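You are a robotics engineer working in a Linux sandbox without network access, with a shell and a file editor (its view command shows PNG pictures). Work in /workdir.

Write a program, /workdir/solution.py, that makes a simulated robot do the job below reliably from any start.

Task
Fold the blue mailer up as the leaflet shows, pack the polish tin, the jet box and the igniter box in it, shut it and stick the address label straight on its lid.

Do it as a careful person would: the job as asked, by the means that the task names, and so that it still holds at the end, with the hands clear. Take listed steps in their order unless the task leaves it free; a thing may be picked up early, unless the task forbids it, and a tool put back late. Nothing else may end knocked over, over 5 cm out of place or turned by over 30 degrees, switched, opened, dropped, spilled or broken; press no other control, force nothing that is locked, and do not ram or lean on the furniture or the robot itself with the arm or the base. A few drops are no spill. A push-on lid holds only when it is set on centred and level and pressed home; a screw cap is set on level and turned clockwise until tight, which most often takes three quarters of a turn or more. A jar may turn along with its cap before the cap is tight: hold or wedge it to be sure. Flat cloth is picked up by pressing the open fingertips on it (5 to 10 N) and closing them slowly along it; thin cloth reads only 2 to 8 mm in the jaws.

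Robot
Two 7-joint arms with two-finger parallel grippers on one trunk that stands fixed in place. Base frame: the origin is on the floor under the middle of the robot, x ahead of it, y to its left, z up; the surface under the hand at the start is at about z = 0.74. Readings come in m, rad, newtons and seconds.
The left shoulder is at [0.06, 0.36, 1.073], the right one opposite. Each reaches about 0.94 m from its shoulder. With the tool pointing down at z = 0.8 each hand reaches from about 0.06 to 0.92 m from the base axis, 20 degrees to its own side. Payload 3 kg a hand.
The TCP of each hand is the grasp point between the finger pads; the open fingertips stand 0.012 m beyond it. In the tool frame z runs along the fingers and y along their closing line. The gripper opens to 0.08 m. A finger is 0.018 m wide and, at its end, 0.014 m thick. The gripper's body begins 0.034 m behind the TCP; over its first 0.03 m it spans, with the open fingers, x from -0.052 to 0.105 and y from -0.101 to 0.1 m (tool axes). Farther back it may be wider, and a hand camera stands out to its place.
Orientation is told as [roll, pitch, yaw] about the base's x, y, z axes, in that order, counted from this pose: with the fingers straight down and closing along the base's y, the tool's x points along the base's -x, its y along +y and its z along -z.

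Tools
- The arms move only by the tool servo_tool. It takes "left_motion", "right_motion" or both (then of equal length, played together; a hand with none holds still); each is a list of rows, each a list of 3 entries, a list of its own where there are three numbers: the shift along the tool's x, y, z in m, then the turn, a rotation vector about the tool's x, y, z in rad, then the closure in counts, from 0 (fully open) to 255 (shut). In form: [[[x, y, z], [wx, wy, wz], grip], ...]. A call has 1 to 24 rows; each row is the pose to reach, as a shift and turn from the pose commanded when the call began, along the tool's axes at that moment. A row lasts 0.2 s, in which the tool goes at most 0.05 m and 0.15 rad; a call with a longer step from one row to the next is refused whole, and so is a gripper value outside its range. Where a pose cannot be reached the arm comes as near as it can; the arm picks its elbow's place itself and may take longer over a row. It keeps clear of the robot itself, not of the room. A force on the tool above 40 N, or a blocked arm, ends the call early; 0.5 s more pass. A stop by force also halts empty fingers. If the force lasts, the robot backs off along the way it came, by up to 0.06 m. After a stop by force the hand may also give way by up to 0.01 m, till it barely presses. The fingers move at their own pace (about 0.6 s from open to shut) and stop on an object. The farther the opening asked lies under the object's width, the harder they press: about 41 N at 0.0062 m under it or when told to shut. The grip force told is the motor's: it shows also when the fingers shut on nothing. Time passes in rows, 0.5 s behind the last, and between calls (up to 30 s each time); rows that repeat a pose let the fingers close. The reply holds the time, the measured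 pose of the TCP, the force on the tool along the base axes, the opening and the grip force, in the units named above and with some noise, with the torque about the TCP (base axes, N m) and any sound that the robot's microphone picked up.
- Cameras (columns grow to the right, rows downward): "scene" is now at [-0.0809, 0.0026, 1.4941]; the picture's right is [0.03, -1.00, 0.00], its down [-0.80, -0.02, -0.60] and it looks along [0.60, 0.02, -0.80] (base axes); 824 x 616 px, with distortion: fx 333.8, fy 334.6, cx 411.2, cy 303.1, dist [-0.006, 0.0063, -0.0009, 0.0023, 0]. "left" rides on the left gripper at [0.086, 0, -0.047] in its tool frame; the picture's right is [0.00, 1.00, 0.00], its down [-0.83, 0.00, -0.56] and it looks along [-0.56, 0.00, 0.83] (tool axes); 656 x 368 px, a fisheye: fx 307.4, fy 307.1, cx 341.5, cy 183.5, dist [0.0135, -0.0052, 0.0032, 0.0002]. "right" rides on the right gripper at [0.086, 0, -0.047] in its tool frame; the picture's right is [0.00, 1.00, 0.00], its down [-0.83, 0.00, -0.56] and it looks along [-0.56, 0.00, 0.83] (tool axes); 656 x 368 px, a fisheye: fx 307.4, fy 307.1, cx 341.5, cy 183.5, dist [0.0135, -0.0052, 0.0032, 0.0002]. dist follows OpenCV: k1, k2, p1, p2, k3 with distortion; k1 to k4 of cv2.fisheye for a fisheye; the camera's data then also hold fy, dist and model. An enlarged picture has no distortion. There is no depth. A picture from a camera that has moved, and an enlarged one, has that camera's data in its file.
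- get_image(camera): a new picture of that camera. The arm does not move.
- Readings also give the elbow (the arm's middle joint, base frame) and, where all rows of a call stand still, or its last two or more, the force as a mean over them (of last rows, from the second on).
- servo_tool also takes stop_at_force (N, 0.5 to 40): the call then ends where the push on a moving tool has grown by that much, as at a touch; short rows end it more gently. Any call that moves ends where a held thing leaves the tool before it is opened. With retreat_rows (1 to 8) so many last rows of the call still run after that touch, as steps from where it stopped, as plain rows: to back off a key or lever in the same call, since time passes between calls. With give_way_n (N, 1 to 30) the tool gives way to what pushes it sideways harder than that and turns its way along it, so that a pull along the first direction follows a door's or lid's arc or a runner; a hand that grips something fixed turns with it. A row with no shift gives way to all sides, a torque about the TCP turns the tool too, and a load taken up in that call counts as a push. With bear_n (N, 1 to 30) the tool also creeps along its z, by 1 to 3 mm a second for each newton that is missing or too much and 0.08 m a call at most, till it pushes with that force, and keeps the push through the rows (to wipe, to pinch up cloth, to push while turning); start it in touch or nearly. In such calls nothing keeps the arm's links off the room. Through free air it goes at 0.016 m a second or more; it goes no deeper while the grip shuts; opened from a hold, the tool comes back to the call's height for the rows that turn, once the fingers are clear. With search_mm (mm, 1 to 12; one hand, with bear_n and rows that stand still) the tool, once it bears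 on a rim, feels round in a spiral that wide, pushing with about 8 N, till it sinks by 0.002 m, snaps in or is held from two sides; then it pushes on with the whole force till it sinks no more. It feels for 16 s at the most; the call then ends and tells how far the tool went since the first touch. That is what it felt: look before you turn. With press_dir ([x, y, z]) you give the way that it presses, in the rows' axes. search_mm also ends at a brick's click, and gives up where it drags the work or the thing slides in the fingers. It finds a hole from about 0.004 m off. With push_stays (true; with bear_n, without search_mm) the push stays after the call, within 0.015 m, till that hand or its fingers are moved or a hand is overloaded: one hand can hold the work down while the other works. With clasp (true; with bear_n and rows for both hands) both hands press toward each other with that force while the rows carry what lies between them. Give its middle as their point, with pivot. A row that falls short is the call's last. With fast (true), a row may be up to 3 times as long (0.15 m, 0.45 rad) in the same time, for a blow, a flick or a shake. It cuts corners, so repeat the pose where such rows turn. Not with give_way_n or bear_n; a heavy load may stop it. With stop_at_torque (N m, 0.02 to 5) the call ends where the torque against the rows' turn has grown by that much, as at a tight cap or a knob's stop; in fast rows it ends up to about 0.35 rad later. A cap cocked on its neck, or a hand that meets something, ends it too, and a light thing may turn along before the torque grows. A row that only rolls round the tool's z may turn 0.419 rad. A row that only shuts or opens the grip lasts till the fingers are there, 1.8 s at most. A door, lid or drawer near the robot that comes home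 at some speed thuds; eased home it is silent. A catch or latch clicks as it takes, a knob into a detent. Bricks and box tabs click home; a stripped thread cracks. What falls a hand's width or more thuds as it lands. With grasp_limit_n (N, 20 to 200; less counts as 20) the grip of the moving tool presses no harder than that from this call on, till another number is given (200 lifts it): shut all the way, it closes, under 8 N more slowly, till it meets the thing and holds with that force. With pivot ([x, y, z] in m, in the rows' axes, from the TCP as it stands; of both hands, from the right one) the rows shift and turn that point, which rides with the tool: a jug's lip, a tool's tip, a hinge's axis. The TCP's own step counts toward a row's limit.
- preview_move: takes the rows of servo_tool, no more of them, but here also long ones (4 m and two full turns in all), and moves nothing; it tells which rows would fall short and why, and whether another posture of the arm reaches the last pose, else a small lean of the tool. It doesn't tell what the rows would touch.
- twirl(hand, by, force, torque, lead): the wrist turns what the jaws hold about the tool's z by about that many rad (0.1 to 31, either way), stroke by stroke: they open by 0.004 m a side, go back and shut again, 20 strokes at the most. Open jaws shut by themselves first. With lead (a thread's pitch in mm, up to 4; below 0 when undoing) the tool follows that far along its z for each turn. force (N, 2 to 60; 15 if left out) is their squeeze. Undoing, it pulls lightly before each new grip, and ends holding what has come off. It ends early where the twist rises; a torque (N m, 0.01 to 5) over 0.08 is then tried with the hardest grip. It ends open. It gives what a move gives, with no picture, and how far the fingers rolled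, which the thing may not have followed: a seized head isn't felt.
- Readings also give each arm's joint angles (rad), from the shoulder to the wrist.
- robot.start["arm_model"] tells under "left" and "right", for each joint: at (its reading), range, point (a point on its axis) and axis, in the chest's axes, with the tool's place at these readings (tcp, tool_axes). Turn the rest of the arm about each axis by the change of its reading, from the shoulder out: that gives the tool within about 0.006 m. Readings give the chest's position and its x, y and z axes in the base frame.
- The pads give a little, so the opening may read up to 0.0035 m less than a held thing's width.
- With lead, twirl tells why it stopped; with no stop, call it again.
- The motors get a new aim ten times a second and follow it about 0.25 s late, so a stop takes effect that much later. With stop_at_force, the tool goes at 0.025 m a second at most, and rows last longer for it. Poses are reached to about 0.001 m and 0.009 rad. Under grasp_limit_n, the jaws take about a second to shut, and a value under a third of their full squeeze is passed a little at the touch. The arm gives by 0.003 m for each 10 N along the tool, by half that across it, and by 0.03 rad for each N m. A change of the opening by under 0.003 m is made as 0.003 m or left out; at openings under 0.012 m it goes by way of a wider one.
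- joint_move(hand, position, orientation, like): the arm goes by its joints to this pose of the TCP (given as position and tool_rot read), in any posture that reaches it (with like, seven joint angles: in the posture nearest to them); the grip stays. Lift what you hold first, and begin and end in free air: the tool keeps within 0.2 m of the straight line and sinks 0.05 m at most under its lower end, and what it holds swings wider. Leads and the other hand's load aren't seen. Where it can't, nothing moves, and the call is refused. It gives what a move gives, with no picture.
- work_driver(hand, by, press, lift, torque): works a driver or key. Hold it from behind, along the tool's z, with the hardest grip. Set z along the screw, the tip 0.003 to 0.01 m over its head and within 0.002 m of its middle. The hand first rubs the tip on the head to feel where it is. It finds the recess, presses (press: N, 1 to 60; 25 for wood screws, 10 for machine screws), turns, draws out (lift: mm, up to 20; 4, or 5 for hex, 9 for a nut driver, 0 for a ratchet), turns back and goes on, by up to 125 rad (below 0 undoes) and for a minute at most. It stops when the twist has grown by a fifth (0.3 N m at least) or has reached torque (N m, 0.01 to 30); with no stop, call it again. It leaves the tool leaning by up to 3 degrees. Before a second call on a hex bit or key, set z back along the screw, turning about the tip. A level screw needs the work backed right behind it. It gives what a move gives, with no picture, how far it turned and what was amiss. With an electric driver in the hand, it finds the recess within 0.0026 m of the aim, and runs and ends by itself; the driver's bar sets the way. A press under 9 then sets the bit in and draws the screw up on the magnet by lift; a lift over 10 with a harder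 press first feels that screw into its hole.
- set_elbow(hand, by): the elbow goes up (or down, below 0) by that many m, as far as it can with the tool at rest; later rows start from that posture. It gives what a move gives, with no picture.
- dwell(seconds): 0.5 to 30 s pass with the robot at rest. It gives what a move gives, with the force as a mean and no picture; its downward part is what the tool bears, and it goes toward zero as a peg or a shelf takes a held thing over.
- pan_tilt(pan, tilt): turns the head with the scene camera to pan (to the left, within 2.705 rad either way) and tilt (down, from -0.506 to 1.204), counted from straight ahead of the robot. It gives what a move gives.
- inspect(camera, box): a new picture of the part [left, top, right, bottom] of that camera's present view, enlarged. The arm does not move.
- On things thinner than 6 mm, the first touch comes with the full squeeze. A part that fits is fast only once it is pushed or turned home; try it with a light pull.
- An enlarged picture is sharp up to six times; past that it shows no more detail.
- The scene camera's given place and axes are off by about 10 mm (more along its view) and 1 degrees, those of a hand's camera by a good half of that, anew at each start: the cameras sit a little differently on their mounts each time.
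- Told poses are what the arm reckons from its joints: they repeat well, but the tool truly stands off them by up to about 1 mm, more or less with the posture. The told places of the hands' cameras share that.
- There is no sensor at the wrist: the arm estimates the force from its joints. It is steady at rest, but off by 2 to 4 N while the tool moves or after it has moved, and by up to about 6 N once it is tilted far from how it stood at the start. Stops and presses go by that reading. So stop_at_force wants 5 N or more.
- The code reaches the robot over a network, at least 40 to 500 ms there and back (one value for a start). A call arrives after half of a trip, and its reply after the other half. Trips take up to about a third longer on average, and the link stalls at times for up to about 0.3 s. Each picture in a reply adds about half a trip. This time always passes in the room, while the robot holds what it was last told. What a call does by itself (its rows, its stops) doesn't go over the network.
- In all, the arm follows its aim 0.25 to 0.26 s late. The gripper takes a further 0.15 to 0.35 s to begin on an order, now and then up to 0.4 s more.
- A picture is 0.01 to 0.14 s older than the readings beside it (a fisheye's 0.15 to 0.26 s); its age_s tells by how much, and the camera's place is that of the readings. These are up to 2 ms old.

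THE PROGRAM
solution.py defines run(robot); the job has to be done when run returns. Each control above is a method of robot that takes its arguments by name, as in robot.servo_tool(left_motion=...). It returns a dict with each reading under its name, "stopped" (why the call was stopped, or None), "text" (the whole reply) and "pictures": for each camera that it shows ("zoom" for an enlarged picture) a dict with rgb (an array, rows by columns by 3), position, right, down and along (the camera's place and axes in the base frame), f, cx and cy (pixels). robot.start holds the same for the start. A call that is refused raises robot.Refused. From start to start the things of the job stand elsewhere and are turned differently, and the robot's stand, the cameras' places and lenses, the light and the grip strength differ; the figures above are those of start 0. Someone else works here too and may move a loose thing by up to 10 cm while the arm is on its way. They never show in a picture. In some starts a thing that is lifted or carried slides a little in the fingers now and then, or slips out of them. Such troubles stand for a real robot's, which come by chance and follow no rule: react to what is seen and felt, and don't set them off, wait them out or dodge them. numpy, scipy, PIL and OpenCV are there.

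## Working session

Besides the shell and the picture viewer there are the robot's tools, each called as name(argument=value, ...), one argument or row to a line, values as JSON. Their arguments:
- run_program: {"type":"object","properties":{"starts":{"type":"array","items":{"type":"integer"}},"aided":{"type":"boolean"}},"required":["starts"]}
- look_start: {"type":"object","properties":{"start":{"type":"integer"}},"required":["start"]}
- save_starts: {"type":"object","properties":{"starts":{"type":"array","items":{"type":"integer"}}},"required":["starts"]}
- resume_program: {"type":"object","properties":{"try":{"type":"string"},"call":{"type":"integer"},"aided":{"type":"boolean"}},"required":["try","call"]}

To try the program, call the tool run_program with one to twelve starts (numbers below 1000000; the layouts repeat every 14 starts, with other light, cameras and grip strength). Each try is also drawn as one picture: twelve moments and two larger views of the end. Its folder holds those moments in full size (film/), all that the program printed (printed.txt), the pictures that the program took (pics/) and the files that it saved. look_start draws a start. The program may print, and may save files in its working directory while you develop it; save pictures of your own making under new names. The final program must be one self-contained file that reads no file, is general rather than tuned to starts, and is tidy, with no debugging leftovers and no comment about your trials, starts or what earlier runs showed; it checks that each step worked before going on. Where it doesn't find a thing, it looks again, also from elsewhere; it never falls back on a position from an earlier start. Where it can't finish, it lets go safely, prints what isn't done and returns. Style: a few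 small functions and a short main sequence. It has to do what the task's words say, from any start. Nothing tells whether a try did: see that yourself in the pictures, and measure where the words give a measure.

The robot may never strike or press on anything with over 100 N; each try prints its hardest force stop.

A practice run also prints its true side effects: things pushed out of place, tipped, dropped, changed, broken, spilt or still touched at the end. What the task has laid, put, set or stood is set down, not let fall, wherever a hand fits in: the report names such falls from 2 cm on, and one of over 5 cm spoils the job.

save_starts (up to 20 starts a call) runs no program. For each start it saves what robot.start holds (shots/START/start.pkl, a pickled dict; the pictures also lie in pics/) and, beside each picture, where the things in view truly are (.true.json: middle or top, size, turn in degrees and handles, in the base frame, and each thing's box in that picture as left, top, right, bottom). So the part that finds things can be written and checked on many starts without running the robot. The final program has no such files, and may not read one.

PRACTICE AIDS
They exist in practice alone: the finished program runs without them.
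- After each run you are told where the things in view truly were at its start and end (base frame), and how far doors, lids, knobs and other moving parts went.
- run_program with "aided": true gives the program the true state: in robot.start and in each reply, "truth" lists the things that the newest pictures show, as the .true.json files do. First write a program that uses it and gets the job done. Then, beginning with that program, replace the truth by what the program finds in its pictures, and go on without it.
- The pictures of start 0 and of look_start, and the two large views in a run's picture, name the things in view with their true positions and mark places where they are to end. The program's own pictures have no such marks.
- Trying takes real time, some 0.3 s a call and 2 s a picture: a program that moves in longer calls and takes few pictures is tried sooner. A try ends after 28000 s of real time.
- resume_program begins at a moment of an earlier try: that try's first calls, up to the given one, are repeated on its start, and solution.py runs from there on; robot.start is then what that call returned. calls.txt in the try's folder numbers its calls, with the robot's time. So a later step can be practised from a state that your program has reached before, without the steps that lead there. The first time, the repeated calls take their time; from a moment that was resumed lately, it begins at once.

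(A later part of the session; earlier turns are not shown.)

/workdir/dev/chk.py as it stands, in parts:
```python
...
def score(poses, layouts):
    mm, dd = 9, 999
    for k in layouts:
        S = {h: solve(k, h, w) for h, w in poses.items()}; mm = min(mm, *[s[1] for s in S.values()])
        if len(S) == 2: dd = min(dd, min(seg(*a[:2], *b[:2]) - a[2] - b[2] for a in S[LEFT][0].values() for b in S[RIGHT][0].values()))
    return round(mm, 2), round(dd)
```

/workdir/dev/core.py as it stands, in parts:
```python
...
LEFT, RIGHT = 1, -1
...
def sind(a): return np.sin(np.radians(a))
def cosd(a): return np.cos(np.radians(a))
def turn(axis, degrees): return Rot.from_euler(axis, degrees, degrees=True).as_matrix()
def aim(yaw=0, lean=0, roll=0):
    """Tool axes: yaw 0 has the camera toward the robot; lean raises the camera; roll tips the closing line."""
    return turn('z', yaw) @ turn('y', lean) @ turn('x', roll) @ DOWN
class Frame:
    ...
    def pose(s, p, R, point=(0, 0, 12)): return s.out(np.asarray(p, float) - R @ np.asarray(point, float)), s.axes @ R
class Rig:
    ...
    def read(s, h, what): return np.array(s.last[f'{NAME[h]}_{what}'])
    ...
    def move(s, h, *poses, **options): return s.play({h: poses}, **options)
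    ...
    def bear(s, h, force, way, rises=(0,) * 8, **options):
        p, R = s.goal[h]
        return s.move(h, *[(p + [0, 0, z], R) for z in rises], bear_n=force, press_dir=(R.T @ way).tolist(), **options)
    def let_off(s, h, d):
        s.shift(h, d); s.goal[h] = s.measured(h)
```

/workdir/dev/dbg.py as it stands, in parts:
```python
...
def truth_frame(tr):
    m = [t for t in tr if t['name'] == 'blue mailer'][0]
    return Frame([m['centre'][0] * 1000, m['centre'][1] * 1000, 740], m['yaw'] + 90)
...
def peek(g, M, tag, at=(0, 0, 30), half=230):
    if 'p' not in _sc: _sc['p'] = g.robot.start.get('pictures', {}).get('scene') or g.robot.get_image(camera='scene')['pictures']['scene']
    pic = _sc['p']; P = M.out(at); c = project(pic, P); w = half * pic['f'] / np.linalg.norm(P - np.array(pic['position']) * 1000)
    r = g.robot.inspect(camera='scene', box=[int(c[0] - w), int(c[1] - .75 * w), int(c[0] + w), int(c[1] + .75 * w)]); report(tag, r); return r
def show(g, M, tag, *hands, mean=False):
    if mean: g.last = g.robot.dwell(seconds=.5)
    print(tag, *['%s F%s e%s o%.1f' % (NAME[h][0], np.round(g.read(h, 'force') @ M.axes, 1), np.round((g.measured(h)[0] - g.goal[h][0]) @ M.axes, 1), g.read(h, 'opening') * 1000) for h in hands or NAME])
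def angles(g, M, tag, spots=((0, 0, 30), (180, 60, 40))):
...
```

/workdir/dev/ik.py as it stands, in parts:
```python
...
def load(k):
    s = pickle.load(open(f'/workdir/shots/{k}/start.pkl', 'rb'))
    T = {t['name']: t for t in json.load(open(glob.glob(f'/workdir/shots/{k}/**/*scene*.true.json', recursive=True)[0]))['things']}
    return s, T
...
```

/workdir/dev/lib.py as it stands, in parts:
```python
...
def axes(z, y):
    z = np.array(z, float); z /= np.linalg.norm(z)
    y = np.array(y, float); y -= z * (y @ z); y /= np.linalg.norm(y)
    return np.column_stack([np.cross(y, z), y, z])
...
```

```bash
cd /workdir && ls && cat dev/core.py
```

```text
__pycache__
a.png
all.png
b.png
dev
geo0.py
mk
mont
pics
pr
rect.py
runs
shots
solution.py
start0
import numpy as np, cv2
from scipy.spatial.transform import Rotation as Rot
LEFT, RIGHT = 1, -1
NAME = {LEFT: 'left', RIGHT: 'right'}
DOWN = np.diag([-1., 1., -1.])
def sind(a): return np.sin(np.radians(a))
def cosd(a): return np.cos(np.radians(a))
def turn(axis, degrees): return Rot.from_euler(axis, degrees, degrees=True).as_matrix()
def aim(yaw=0, lean=0, roll=0):
    """Tool axes: yaw 0 has the camera toward the robot; lean raises the camera; roll tips the closing line."""
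    return turn('z', yaw) @ turn('y', lean) @ turn('x', roll) @ DOWN
class Frame:
    def __init__(s, origin, yaw): s.origin, s.yaw, s.axes = np.array(origin, float), yaw, turn('z', yaw)
    def out(s, p): return s.origin + np.asarray(p, float) @ s.axes.T
    def into(s, p): return (np.asarray(p, float) - s.origin) @ s.axes
    def pose(s, p, R, point=(0, 0, 12)): return s.out(np.asarray(p, float) - R @ np.asarray(point, float)), s.axes @ R
class Rig:
    def __init__(s, robot):
        s.robot, s.last = robot, robot.start
        s.goal = {h: s.measured(h) for h in NAME}
        s.gap = {h: s.read(h, 'opening') * 1000 for h in NAME}
        s.gap = {h: 80 if g > 77 else 0 if g < 1.5 else g for h, g in s.gap.items()}
    def read(s, h, what): return np.array(s.last[f'{NAME[h]}_{what}'])
    def measured(s, h): return s.read(h, 'position') * 1000, Rot.from_euler('xyz', s.read(h, 'tool_rot')).as_matrix() @ DOWN
    def rows(s, h, poses):
        p0, R0 = s.goal[h]
        return [[(R0.T @ (p - p0) / 1000).tolist(), Rot.from_matrix(R0.T @ R).as_rotvec().tolist(), float(255 * (1 - gap / 80))] for p, R, gap in poses]
    def play(s, paths, step=40, gap=None, **options):
        dense = {h: [] for h in paths}
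        if gap is not None: s.gap.update({h: gap for h in paths})
        for i in range(len(next(iter(paths.values())))):
            legs = {h: (path[i - 1] if i else s.goal[h], path[i]) for h, path in paths.items()}
            spin = {h: Rot.from_matrix(a[1].T @ b[1]).as_rotvec() for h, (a, b) in legs.items()}
            n = int(np.ceil(max(max(np.linalg.norm(b[0] - a[0]) / step, np.linalg.norm(spin[h]) / .14, .01) for h, (a, b) in legs.items()) - 1e-3))
            for h, (a, b) in legs.items():
                if len(b) > 2: s.gap[h] = b[2]
                dense[h] += [(a[0] + (b[0] - a[0]) * k / n, a[1] @ Rot.from_rotvec(spin[h] * k / n).as_matrix(), s.gap[h]) for k in range(1, n + 1)]
        for i in range(0, len(next(iter(dense.values()))), 24):
            s.last = s.robot.servo_tool(**{NAME[h] + '_motion': s.rows(h, dense[h][i:i + 24]) for h in paths}, **options)
            more = [m for m in s.last['text'].split('head pan')[-1].split('\n')[1:] if 'stops so far' not in m]
            if more and not s.last['stopped']: print('NOTE', ' | '.join(more)[:300])
            if s.last['stopped']:
                if 'as was asked' not in s.last['stopped']: print('STOPPED', s.last['stopped'][:150])
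                s.goal = {h: s.measured(h) for h in NAME}
                return False
            for h in paths:
                s.goal[h] = dense[h][i:i + 24][-1][:2]
                e = np.linalg.norm(s.measured(h)[0] - s.goal[h][0]); a = Rot.from_matrix(s.measured(h)[1].T @ s.goal[h][1]).magnitude()
                if 'bear_n' in options: s.goal[h] = s.measured(h)
                elif e > 13 or a > .05: print('OFF', NAME[h], round(e, 1), round(a, 3))
        return True
    def move(s, h, *poses, **options): return s.play({h: poses}, **options)
    def shift(s, h, d, **options): return s.move(h, (s.goal[h][0] + d, s.goal[h][1]), **options)
    def jaws(s, h, gap, **options): return s.move(h, s.goal[h], gap=gap, **options)
    def bear(s, h, force, way, rises=(0,) * 8, **options):
        p, R = s.goal[h]
        return s.move(h, *[(p + [0, 0, z], R) for z in rises], bear_n=force, press_dir=(R.T @ way).tolist(), **options)
    def let_off(s, h, d):
        s.shift(h, d); s.goal[h] = s.measured(h)
```

```bash
cd /workdir && cat dev/dbg.py && cat dev/fold.py && cat dev/m.py && cat mk mont pr
```

```text
def project(pic, P):
    d = np.array(P, float) / 1000 - pic['position']
    x, y, z = d @ pic['right'], d @ pic['down'], d @ pic['along']
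    if pic.get('model') == 'fisheye':
        r = np.hypot(x, y) + 1e-12; t = np.arctan2(r, z); k = pic['dist']
        t = t * (1 + k[0] * t**2 + k[1] * t**4 + k[2] * t**6 + k[3] * t**8); a, b = x / r * t, y / r * t
    else:
        a, b = x / z, y / z
        if pic.get('model') == 'radial':
            k = pic['dist']; q = a * a + b * b; g = 1 + k[0] * q + k[1] * q * q + k[4] * q**3
            a, b = a * g + 2 * k[2] * a * b + k[3] * (q + 2 * a * a), b * g + k[2] * (q + 2 * b * b) + 2 * k[3] * a * b
    return np.stack([pic['f'] * a + pic['cx'], pic.get('fy', pic['f']) * b + pic['cy']], -1)
_sc = {}
def truth_frame(tr):
    m = [t for t in tr if t['name'] == 'blue mailer'][0]
    return Frame([m['centre'][0] * 1000, m['centre'][1] * 1000, 740], m['yaw'] + 90)
def report(tag, r):
    out = []
    for t in r.get('truth') or []:
        if 'moves' in t and abs(t['now']) > .7: out.append('%s=%.0f' % (''.join(w[0] for w in t['name'].split()[2:]).upper() if len(t['name'].split()) > 3 else 'lid', t['now']))
        elif t['name'] == 'blue mailer': out.insert(0, '%s y%.0f t%.0f' % (t['centre'], t['yaw'] + 90, t['tilt']))
    print(tag, ' '.join(out))
def peek(g, M, tag, at=(0, 0, 30), half=230):
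    if 'p' not in _sc: _sc['p'] = g.robot.start.get('pictures', {}).get('scene') or g.robot.get_image(camera='scene')['pictures']['scene']
    pic = _sc['p']; P = M.out(at); c = project(pic, P); w = half * pic['f'] / np.linalg.norm(P - np.array(pic['position']) * 1000)
    r = g.robot.inspect(camera='scene', box=[int(c[0] - w), int(c[1] - .75 * w), int(c[0] + w), int(c[1] + .75 * w)]); report(tag, r); return r
def show(g, M, tag, *hands, mean=False):
    if mean: g.last = g.robot.dwell(seconds=.5)
    print(tag, *['%s F%s e%s o%.1f' % (NAME[h][0], np.round(g.read(h, 'force') @ M.axes, 1), np.round((g.measured(h)[0] - g.goal[h][0]) @ M.axes, 1), g.read(h, 'opening') * 1000) for h in hands or NAME])
def angles(g, M, tag, spots=((0, 0, 30), (180, 60, 40))):
    if 'p' not in _sc: _sc['p'] = g.robot.start.get('pictures', {}).get('scene') or g.robot.get_image(camera='scene')['pictures']['scene']
    T = {}
    for at in spots:
        c = project(_sc['p'], M.out(at)); r = g.robot.inspect(camera='scene', box=[int(c[0] - 48), int(c[1] - 36), int(c[0] + 48), int(c[1] + 36)])
        T.update({t['name']: t for t in r['truth']})
    short = lambda n: ''.join(w[0] for w in n.split()[2:]).upper() if len(n.split()) > 3 else 'lid'
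    m = T.get('blue mailer')
    print(tag, '%s y%.0f t%.0f' % (M.into(np.array(m['centre']) * 1000).round(), m['yaw'] + 90 - M.yaw, m['tilt']) if m else '', *['%s=%.1f' % (short(n), t['now']) for n, t in sorted(T.items()) if 'moves' in t and abs(t['now']) > .5])
    return T
def lowest(R, gap=0):
    """The point of the fingertips that meets a level surface first, in tool axes."""
    dip = np.round(R[2, :2], 2)
    return np.array([-9 * np.sign(dip[0]), -(gap / 2 + 14) * np.sign(dip[1]), 12])
def home(g, h):
    g.move(h, (np.array([450., h * 300, 1040]), aim(-h * 20)))
def rise(g, h, z=1010):
    p, R = g.goal[h]
    if p[2] < z: g.move(h, (np.array([p[0], p[1], z]), R))
def hold(g, M, h, u, v, R, force=20, gap=0, over=90):
    tip = lowest(R, gap)
    g.move(h, M.pose((u, v, over), R, tip), M.pose((u, v, 12), R, tip), gap=gap)
    g.move(h, M.pose((u, v, 3), R, tip), step=3)
    g.bear(h, force, [0, 0, -1], push_stays=True); show(g, M, 'hold', h)
def lift_back(g, M, h, hinge, top, tag=0):
    """Catch the far edge of a lid wing with a fingertip and swing it up about the crease at u = hinge."""
    R, face, r = aim(-90 * h), (0, -14 * h, 12), 225.4 - hinge
    def at(a):
        pen = np.interp(a, (25, 50), (5, 0)); lag = np.interp(a, (30, 70), (0, 20))
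        return M.pose((hinge + (r - pen) * cosd(a), h * (135 - .3 * pen), (r - pen) * sind(a) - lag), R, face)
    g.move(h, M.pose((232, h * 137, 120), R, face), M.pose((232, h * 137, 9), R, face), gap=0)
    g.move(h, M.pose((230, h * 137, 0), R, face), at(0), step=2); show(g, M, 'caught', mean=True)
    g.move(h, *[at(a) for a in (.5, 1, 2, 3, 4.5, 6)]); show(g, M, 6, h, mean=True); peek(g, M, 6, (60, 0, 30))
    g.move(h, *[at(a) for a in range(9, top + 1, 3)]); show(g, M, top, mean=True); peek(g, M, top, (60, 0, 30))
    return at
def crease_front(g, M):
    hold(g, M, RIGHT, -85, -20, aim(), force=22, over=150)
    at = lift_back(g, M, LEFT, -61.5, 48)
    g.move(LEFT, *[at(a) for a in range(45, 29, -5)]); g.move(LEFT, (at(20)[0] + M.axes @ [5, 30, 0], at(0)[1]), step=10)
    g.shift(LEFT, [0, 60, 100]); peek(g, M, 'off', (60, 0, 30))
    g.shift(RIGHT, [0, 0, 25], step=2.5); g.let_off(RIGHT, [0, 0, 60]); peek(g, M, 'rest')
def front_wall(g, M):
    A = LEFT if M.origin[1] < -90 else RIGHT; B = -A
    RA, RB, face, v = aim(), aim(B * 20, 30, -B * 12), (-9, 0, 12), A * 30
    hold(g, M, B, 35, B * 25, RB, over=150, force=30)
    g.move(A, M.pose((-133, v, 70), RA, face), M.pose((-133, v, 8), RA, face), gap=0)
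    g.move(A, M.pose((-129, v, 0), RA, face), M.pose((-122, v, 0), RA, face), step=2); show(g, M, 'push', mean=True)
    g.bear(A, 20, M.axes[:, 0], (0,) * 8 + (1, 2, 3, 4, 5, 6, 8, 10, 12, 14, 17, 20, 23, 26, 29, 32))
    show(g, M, 'bear'); report('a', g.robot.get_image(camera=NAME[A])); show(g, M, 'bear', mean=True); print(M.into(g.goal[A][0]))
    g.move(A, M.pose((-95, v, 40), RA, face), M.pose((-60, v, 40), RA, face), step=5); show(g, M, 'on', mean=True); report('up', g.robot.get_image(camera=NAME[A]))
    g.move(A, M.pose((-120, v, 30), RA, face), step=15); report('rest', g.robot.get_image(camera=NAME[A]))
    g.let_off(B, [0, 0, 30]); hold(g, M, B, 110, B * 10, RB, force=15, over=20)
    arc = [M.pose((-61.5 - 48 * cosd(a) - 1.5 * sind(a), v, 1.5 + 48 * sind(a) - 1.5 * cosd(a)), RA, face) for a in range(100, 161, 10)]
    g.move(A, M.pose((-63, v, 40), RA, face), *arc, step=9); show(g, M, 'over', mean=True); peek(g, M, 'over')
    g.move(A, *arc[::-1], M.pose((-100, v, 50), RA, face), M.pose((-100, v, 90), RA, face), step=15); peek(g, M, 'rest')
    g.let_off(B, [0, 0, 30]); rise(g, B, 900); home(g, B); home(g, A)
def run(robot):
    g = Rig(robot); M = truth_frame(robot.start['truth']); h = LEFT; v = 45
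    R = aim(-90 * h); heel = (0, 54 * h, 12)
    at = lambda u, roll, z=3: M.pose((u, v, z), turn('y', roll) @ R, heel)
    g.move(h, at(-32, 0, 150), at(-32, 0, 12)); g.move(h, at(-32, 0, 3), step=3)
    rows = [(*at(-32, 0), 80)] * 6 + [(*at(-32, 0), 73)] * 3 + [(*at(-30, 0), 73), (*at(-28, 0), 73)] + [(*at(-28, r), gap) for r, gap in ((1.5, 73), (3, 73), (4.5, 73), (6, 69), (7.5, 69), (9, 69), (11, 69), (14, 69), (17, 65), (20, 65), (24, 65), (28, 65), (32, 65))]
    g.move(h, *rows, bear_n=25, press_dir=[0, 0, 1]); show(g, M, 'rolled', h); print(M.into(g.goal[h][0]))
    report('a', robot.get_image(camera='left')); peek(g, M, 'a', (-60, 0, 30), 150)
    g.jaws(h, 80); g.shift(h, [0, 0, 80]); angles(g, M, 'rest', [(-60, 0, 0)])
#!/bin/bash
cat dev/core.py dev/dbg.py "$@" > solution.py; python3 -m py_compile solution.py
#!/usr/bin/env python3
"""mont RUNDIR|last [pattern] [cols] [width] [first] [count] -> a.png"""
import sys,glob,os
from PIL import Image,ImageDraw
a=sys.argv[1:]+[None]*6
d=sorted(glob.glob('runs/*'))[-1] if a[0] in(None,'last') else (glob.glob(f'runs/{a[0]}*') or [a[0]])[0]
fs=sorted(glob.glob(f"{d}/{a[1] or 'pics/*zoom.png'}"))
cols=int(a[2] or 3); w=int(a[3] or 600)
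if a[4] and ',' in a[4]: fs=[fs[int(i)] for i in a[4].split(',') if i]
else: fs=fs[int(a[4] or 0):][:int(a[5] or 99)]
ims=[Image.open(f).convert('RGB') for f in fs]; ims=[i.resize((w,int(i.height*w/i.width)),Image.LANCZOS) for i in ims]
h=max(i.height for i in ims); W=Image.new('RGB',(cols*w,-(-len(ims)//cols)*h))
for k,(i,f) in enumerate(zip(ims,fs)):
    i=i.point(lambda v:int(255*(v/255)**.75)); ImageDraw.Draw(i).text((3,3),os.path.basename(f),fill='yellow'); W.paste(i,(k%cols*w,k//cols*h))
W.save('a.png'); print(d,len(fs),W.size)
#!/bin/bash
d=$(ls -d runs/* | tail -1); [ -n "$1" ] && d=$(ls -d runs/$1*); cat $d/printed.txt | cut -c1-260
```

View /workdir/start0/pics/000_scene.png

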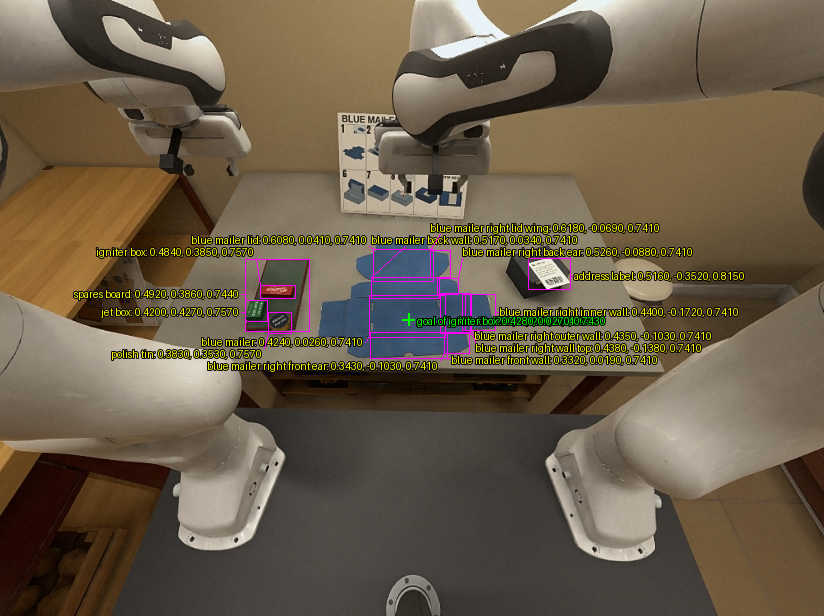

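```bash
cd /workdir && cat dev/geo.py dev/chk.py && ls runs | tail -5 && python3 -c "
import json
d=json.load(open('shots/0/pics/000_scene.true.json')) if False else None
" ; ls shots/0 shots/0/pics; nproc
```

```text
"""Local geometry model: hand, arm, mailer; distances and drawing (mm, mailer frame)."""
import numpy as np, cv2, pickle, itertools
from scipy.spatial.transform import Rotation as Rot
from scipy.spatial import ConvexHull
def box(x, y, z): return np.array(list(itertools.product(x, y, z)), float)
def ring(r, z, n=12, c=(0, 0)): return np.array([[c[0] + r * np.cos(a), c[1] + r * np.sin(a), k] for a in np.arange(n) * 2 * np.pi / n for k in z])
def hand_parts(o):
    P = {}
    for s, n in ((1, '+'), (-1, '-')):
        y = lambda a, b: (s * (o / 2 + a), s * (o / 2 + b))
        P['pad' + n] = box((-9, 9), y(0, 14), (-8, 12))
        P['shank' + n] = np.vstack([box((-9, 9), y(8, 15), (-8,)), box((-10.5, 10.5), y(12, 26), (-26, -36))])
    P['body'] = np.vstack([box((-18, 18), (-94, 94), (-34,)), box((-20, 20), (-101, 101), (-42,)), box((-30, 30), (-92, 92), (-88, -100)), box((-20, 20), (-100, 100), (-100,))])
    P['block'] = box((-53, -30), (-16, 16), (-50, -90))
    c, a, d = np.array([86, 0, -47.]), np.array([-.56, 0, .83]), np.array([-.83, 0, -.56])
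    P['cam'] = np.array([c + i * a + j * d + [0, k, 0] for i in (-28, -2) for j in (-12, 12) for k in (-12, 12)])
    P['stalk'] = np.vstack([box((28,), (-6, 6), (-98, -86)), box((90,), (-6, 6), (-74, -62))])
    P['wrist'] = ring(45, (-112, -200))
    P['knob'] = box((-28, 24), (-88, -30), (-110, -160))
    P['plug'] = box((-12, 12), (40, 100), (-100, -135))
    return P
def pan(pts): return np.array(pts, float)
EAR = [(0, -28.5), (4, -29.5), (53, -29.5), (56, -26.5), (56, 15), (32, 27), (0, 28.5)]
def panels(A):
    """A: angles in degrees by name. Returns name -> (origin, axes, 2D polygon (t away from the hinge, w along it))."""
    g = lambda n: np.radians(A.get(n, 0)); out = {}
    def child(par, at, d, ang, name, poly):
        o, X = par; e = X @ np.array([d[0], d[1], 0.]); n = X[:, 2]; w = np.cross(n, e)
        Y = np.column_stack([e * np.cos(ang) + n * np.sin(ang), w, n * np.cos(ang) - e * np.sin(ang)])
        f = (o + X @ np.array([at[0], at[1], 0.]), Y); out[name] = (*f, pan(poly)); return f
    rect = lambda t, w: [(0, -w), (t, -w), (t, w), (0, w)]
    base = (np.array([0, 0, 1.5]), np.eye(3)); out['base'] = (*base, pan([(-61.5, -98), (61.5, -98), (61.5, 98), (-61.5, 98)]))
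    fw = child(base, (-61.5, 0), (-1, 0), g('FW'), 'FW', rect(62.5, 96.5)); bw = child(base, (61.5, 0), (1, 0), g('BW'), 'BW', rect(63, 96.5))
    lid = child(bw, (63, 0), (1, 0), g('lid'), 'lid', rect(119.6, 88.5))
    child(lid, (119.6, 0), (1, 0), g('TF'), 'TF', [(0, -83), (40, -83), (51, -76), (56, -62), (56, 62), (51, 76), (40, 83), (0, 83)])
    for s, n in ((1, 'L'), (-1, 'R')):
        child(fw, (32.2, -s * 95), (0, -s), g(n + 'FE'), n + 'FE', [(t, s * w) for t, w in EAR])
        child(bw, (32.2, s * 95), (0, s), g(n + 'BE'), n + 'BE', [(t, -s * w) for t, w in EAR])
        child(lid, (0, s * 87), (0, s), g(n + 'LW'), n + 'LW', [(t, -s * w) for t, w in [(0, 3), (10, 4), (20, 10), (37, 28), (53, 54), (53, 96), (0, 115)]])
        ow = child(base, (0, s * 98.3), (0, s), g(n + 'OW'), n + 'OW', rect(63.1, 63.5))
        wt = child(ow, (63.1, 0), (1, 0), g(n + 'WT'), n + 'WT', rect(6.8, 59.5))
        child(wt, (6.8, 0), (1, 0), g(n + 'IW'), n + 'IW', [(0, -59.5), (62, -57), (65, -45), (65, 45), (62, 57), (0, 59.5)])
    return out
def solids(A): return {n: np.array([o + X @ [t, w, k] for t, w in P for k in (-1.5, 1.5)]) for n, (o, X, P) in panels(A).items()}
def place(parts, p, R): return {n: v @ R.T + p for n, v in parts.items()}
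_dirs = np.random.default_rng(0).normal(size=(150, 3)); _dirs /= np.linalg.norm(_dirs, axis=1)[:, None]
def dist(a, b):
    """signed distance of two convex point sets"""
    ca, cb = a.mean(0), b.mean(0); D = (a[:, None] - b[None]).reshape(-1, 3)
    lo = (D @ _dirs.T).min(0).max()
    if lo > 25: return lo
    return ConvexHull(D, qhull_options='QJ').equations[:, 3].max()
def clear(H, S, limit=6, skip=()):
    r = []
    for n, a in H.items():
        if a[:, 2].min() < limit and not n.startswith('pad'): r.append((round(a[:, 2].min(), 1), n, 'table'))
        for m, b in S.items():
            if (n[:3], m) in skip: continue
            d = dist(a, b)
            if d < limit: r.append((round(d, 1), n, m))
    return sorted(r)
def draw(groups, view, size=420, span=520, centre=(0, 0, 90)):
    az, el = np.radians(view); f = np.array([np.cos(el) * np.cos(az), np.cos(el) * np.sin(az), -np.sin(el)]); r = np.array([np.sin(az), -np.cos(az), 0]); dn = np.cross(f, r)
    im = np.full((size, size, 3), 255, np.uint8); Z = np.full((size, size), 1e9); yy, xx = np.mgrid[:size, :size]
    for G, col in groups:
        for v in G.values():
            q = (v - centre) @ np.column_stack([r, dn, f]) * size / span + [size / 2, size / 2, 0]; h = ConvexHull(q, qhull_options='QJ')
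            for s, e in zip(h.simplices, h.equations):
                if e[2] > -1e-3: continue
                m = np.zeros((size, size), np.uint8); cv2.fillConvexPoly(m, np.round(q[s, :2]).astype(np.int32), 1); m = m > 0
                z = np.clip(-(e[0] * xx[m] + e[1] * yy[m] + e[3]) / e[2], q[s, 2].min(), q[s, 2].max()); k = z < Z[m]
                idx = (yy[m][k], xx[m][k]); Z[idx] = z[k]; im[idx] = np.array(col) * (.62 + .38 * (e[:3] @ [-.35, -.6, -.72]))
    return im
"""Local checks: reach, arm-arm clearance, hand vs card."""
import sys; sys.path.insert(0, '/workdir/dev')
from ik import *
import geo
exec(open('/workdir/dev/core.py').read()); exec(open('/workdir/dev/dbg.py').read())
def seg(a, b, c, d):
    s = np.linspace(0, 1, 14)[:, None]; P, Q = a + (b - a) * s, c + (d - c) * s
    return np.linalg.norm(P[:, None] - Q[None], axis=2).min()
def caps(arm, q):
    x, R, P, A = arm.fk(q); x = x * 1000; P = P * 1000; z, y = R[:, 2], R[:, 1]
    A[4] *= np.sign(A[4] @ (P[5] - P[3])); A[5] *= np.sign(arm.A[5] @ np.cross([0, 0, 1], arm.P[6] - arm.P[5])) * -np.sign(arm.P[0][1])
    return {'hand': (x - 68 * z - 72 * y, x - 68 * z + 72 * y, 33), 'l7': (x - 130 * z, x - 240 * z, 47), 'l6': (x - 207 * z, P[5], 48), 'w': (P[5] - 20 * A[5], P[5] + 65 * A[5], 48),
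            'fore': (P[5] + 55 * A[5], P[5] - 190 * A[4] + 40 * A[5], 40), 'fore2': (P[5] - 200 * A[4], P[3], 62)}
_L = {}
def layout(k):
    if k not in _L:
        s, T = load(k); _L[k] = (truth_frame(T.values()), {h: Arm(s, NAME[h]) for h in NAME}, T)
    return _L[k]
def seed(arm, h, p, R):
    q = arm.q0.copy(); d = p[:2] - arm.P[0][:2]; az = np.arctan2(d[1], d[0]); yaw = np.degrees(np.arctan2(-R[1, 0], -R[0, 0]))
    mid = arm.lim[6].mean(); j7 = (-h * (az - np.radians(yaw)) - mid + np.pi) % (2 * np.pi) - np.pi + mid
    return np.array([-h * az, .2, 0, 2.0, 0, 1.0, np.clip(j7, *arm.lim[6])])
def check(tag, poses, angles=None, gaps={}, layouts=(0, 4, 8, 10, 13, 1), limit=5, skip=()):
    """poses: hand -> (tip uvh, R, point)"""
    worst = (9, None); near = (999,); bad = []
    for k in layouts:
        M, arms, _ = layout(k); C = {}
        for h, w in poses.items():
            p, R = M.pose(*w); q, e, m = arms[h].ik(p / 1000, R, seed(arms[h], h, p / 1000, R)); C[h] = caps(arms[h], q)
            if e > 5e-4: bad.append(f'{NAME[h][0]}{k}')
            elif m.min() < worst[0]: worst = (round(m.min(), 2), f'{NAME[h][0]}{k}j{m.argmin() + 1}')
        if len(C) == 2: near = min(near, min((round(seg(*a[:2], *b[:2]) - a[2] - b[2]), k, n, m) for n, a in C[LEFT].items() for m, b in C[RIGHT].items()))
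    F = Frame([0, 0, 0], 0); H = {h: geo.place(geo.hand_parts(gaps.get(h, 0)), *F.pose(*w)) for h, w in poses.items()}; hits = []
    if angles is not None:
        S = geo.solids(angles)
        for h in H: hits += [(NAME[h][0], float(d), a, b) for d, a, b in geo.clear(H[h], S, limit, skip) if not (a[:3] == 'pad' and abs(d) < .3)]
    if len(H) == 2: hits += [('lr', float(d), a, b) for d, a, b in geo.clear(H[LEFT], H[RIGHT], limit) if b != 'table']
    print(tag, 'UNREACH ' + ','.join(bad) if bad else '', 'margin %s %s' % worst, near if len(near) > 1 else '', ' '.join('%s:%s/%s=%.0f' % (h, a, b, d) for h, d, a, b in hits))
    return H
def picture(scenes, views=((0, 35), (90, 5), (0, 89.9)), size=330):
    rows = [np.hstack([geo.draw([(geo.solids(A), (90, 140, 220))] + [(G, (235, 235, 225) if h == LEFT else (240, 200, 170)) for h, G in H.items()], v, size) for v in views]) for H, A in scenes]
    cv2.imwrite('/workdir/a.png', np.vstack(rows)[..., ::-1])
_C = {}
def solve(k, h, w):
    key = (k, h, tuple(np.round(w[0], 1)), w[1].round(3).tobytes(), tuple(w[2]) if len(w) > 2 else None)
    if key not in _C:
        M, arms, _ = layout(k); p, R = M.pose(*w); q, e, m = arms[h].ik(p / 1000, R, seed(arms[h], h, p / 1000, R), 30)
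        _C[key] = (caps(arms[h], q), m.min() if e < 5e-4 else -1, m.argmin() + 1, q)
    return _C[key]
def score(poses, layouts):
    mm, dd = 9, 999
    for k in layouts:
        S = {h: solve(k, h, w) for h, w in poses.items()}; mm = min(mm, *[s[1] for s in S.values()])
        if len(S) == 2: dd = min(dd, min(seg(*a[:2], *b[:2]) - a[2] - b[2] for a in S[LEFT][0].values() for b in S[RIGHT][0].values()))
    return round(mm, 2), round(dd)
025_start0
026_start0
027_start0
028_start0
029_start0
shots/0:
pics
start.pkl

shots/0/pics:
000_left.json
000_left.png
000_left.true.json
000_right.json
000_right.png
000_right.true.json
000_scene.json
000_scene.png
000_scene.true.json
2
```

```bash
cd /workdir
cat > /tmp/t1.py <<'E'
exec(open('/workdir/dev/chk.py').read())
import itertools
def W(A, a, v, lag, gap, roll=3, lean=0):
    R = turn('y', -roll) @ aim(-90 * A, lean)
    return ((61.5 - 185.5 * cosd(a), v, 185.5 * sind(a) - lag), R, (0, -A * gap / 2, 12))
for A, lay in ((LEFT, (8, 1, 10, 12, 13, 4, 5)), (RIGHT, (0, 2, 3, 4, 10, 13, 1))):
    B = -A
    for lean, wl, vw, vh in itertools.product((20, 30, 40), (0,), (30, 50), (35,)):
        H = ((82, B * vh, 3), aim(0, lean), (-9, 0, 12))
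        print(A, lean, wl, vw, vh, [[score({A: W(A, a, A * vw, lag, 80, 3, wl), B: H}, (k,)) for k in lay] for a, lag in ((0, 0), (42, 20))])
E
python3 /tmp/t1.py | sed 's/np.float64//g; s/[()]//g; s/, / /g'
```

```text
1 20 0 30 35 [[0.62 51 0.95 51 0.27 51 0.28 51 0.69 51 0.49 51 0.38 51] [0.62 -17 1.0 -15 0.31 0 0.32 -1 0.69 -7 0.58 7 0.43 -2]]
1 20 0 50 35 [[0.62 52 0.89 52 0.23 52 0.24 52 0.69 52 0.47 52 0.34 52] [0.62 -9 0.96 -5 0.27 14 0.29 13 0.69 6 0.56 22 0.39 12]]
1 30 0 30 35 [[0.76 65 0.91 65 0.27 65 0.28 65 0.5 65 0.49 65 0.38 65] [0.76 8 0.91 9 0.31 16 0.32 16 0.5 14 0.58 22 0.43 15]]
1 30 0 50 35 [[0.75 66 0.89 66 0.23 66 0.24 65 0.5 65 0.47 65 0.34 65] [0.76 14 0.91 16 0.27 27 0.29 27 0.5 25 0.56 35 0.39 26]]
1 40 0 30 35 [[0.82 78 0.78 78 0.27 78 0.28 78 -1 61 0.49 78 0.38 78] [0.84 41 0.78 29 0.31 44 0.32 44 -1 36 0.51 49 0.43 43]]
1 40 0 50 35 [[0.75 78 0.78 78 0.23 78 0.24 78 -1 63 0.47 78 0.34 78] [0.78 44 0.78 46 0.27 52 0.29 52 -1 47 0.51 59 0.39 51]]
-1 20 0 30 35 [[0.5 51 0.45 51 0.44 51 0.92 42 0.64 51 0.75 46 0.43 51] [0.55 -7 0.5 -7 0.49 -5 0.92 -22 0.68 -14 0.75 -11 0.5 0]]
-1 20 0 50 35 [[0.46 52 0.41 52 0.4 52 0.85 50 0.59 52 0.75 52 0.4 52] [0.51 6 0.46 6 0.45 8 0.9 -10 0.62 -3 0.75 0 0.47 14]]
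-1 30 0 30 35 [[0.5 65 0.45 65 0.44 65 0.81 64 0.64 65 0.6 65 0.43 65] [0.55 12 0.5 13 0.49 14 0.81 -10 0.68 9 0.6 11 0.46 19]]
-1 30 0 50 35 [[0.46 66 0.41 65 0.4 65 0.81 66 0.59 65 0.6 66 0.4 65] [0.51 21 0.46 23 0.45 24 0.81 8 0.62 17 0.6 20 0.46 30]]
-1 40 0 30 35 [[0.5 78 0.45 78 0.44 78 0.65 69 0.64 78 -1 71 -1 61] [0.55 41 0.5 42 0.49 43 0.65 2 0.68 40 -1 37 -1 42]]
-1 40 0 50 35 [[0.46 78 0.41 78 0.4 78 0.65 78 0.59 78 -1 72 -1 63] [0.51 48 0.46 50 0.45 51 0.65 19 0.62 46 -1 46 -1 54]]
```

```bash
cd /workdir && cat > dev/fold.py <<'E'
def lowest(R, gap=0):
    """The point of the fingertips that meets a level surface first, in tool axes."""
    dip = np.round(R[2, :2], 2)
    return np.array([-9 * np.sign(dip[0]), -(gap / 2 + 14) * np.sign(dip[1]), 12])
def home(g, h):
    g.move(h, (np.array([450., h * 300, 1040]), aim(-h * 20)))
def rise(g, h, z=1010):
    p, R = g.goal[h]
    if p[2] < z: g.move(h, (np.array([p[0], p[1], z]), R))
def hold(g, M, h, u, v, R, force=20, gap=0, over=90):
    tip = lowest(R, gap)
    g.move(h, M.pose((u, v, over), R, tip), M.pose((u, v, 12), R, tip), gap=gap)
    g.move(h, M.pose((u, v, 3), R, tip), step=3)
    g.bear(h, force, [0, 0, -1], push_stays=True); show(g, M, 'hold', h)
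def raise_front(g, M, A):
    B, v = -A, A * 45
    hold(g, M, B, 84, B * 25, aim(0, 30), force=22, gap=80, over=150)
    def at(u, z, gap=80, roll=3):
        return (*M.pose((u, v, z), turn('y', -roll) @ aim(-90 * A), (0, -A * gap / 2, 12)), gap)
    def edge(a): return at(61.5 - 185.5 * cosd(a) + np.interp(a, (15, 35), (6, 2)), .7 + 185.5 * sind(a) - np.interp(a, (24, 42), (0, 25)))
    g.move(A, at(-133, 150), at(-133, 9))
    g.move(A, at(-130, .7), at(-118, .7), step=2); show(g, M, 'caught', mean=True)
    g.move(A, *[edge(a) for a in (.5, 1, 2, 3, 4, 5, 6.5, 8, 10)]); show(g, M, 10, mean=True); peek(g, M, 10)
    g.move(A, *[edge(a) for a in range(12, 43, 3)]); show(g, M, 42, mean=True); peek(g, M, 42)
    g.move(A, at(-74, 99, 65, 2), at(-74, 99, 50, 1), at(-74, 99, 35, 0), at(-70, 97, 25, 0), at(-64, 93, 15, 0), at(-58, 90, 5, 0), at(-53, 87, 0, 0), at(-53, 87, 0, 0), at(-53, 87, 0, 0)); show(g, M, 'pinch', mean=True); peek(g, M, 'pinch')
    g.move(A, *[at(61.5 - 123 * cosd(b), 35 + 123 * sind(b), 0, 0) for b in (20, 15, 10, 5, 2, 0)]); show(g, M, 'down', mean=True); peek(g, M, 'down')
    g.let_off(B, [0, 0, 60]); peek(g, M, 'off')
E
cat > dev/m.py <<'E'
def run(robot):
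    g = Rig(robot); M = truth_frame(robot.start['truth']); A = LEFT if M.origin[1] < -30 else RIGHT
    home(g, RIGHT); home(g, LEFT)
    raise_front(g, M, A)
    home(g, -A); angles(g, M, 'rest')
E
./mk dev/fold.py dev/m.py
```

```text
(no output)
```

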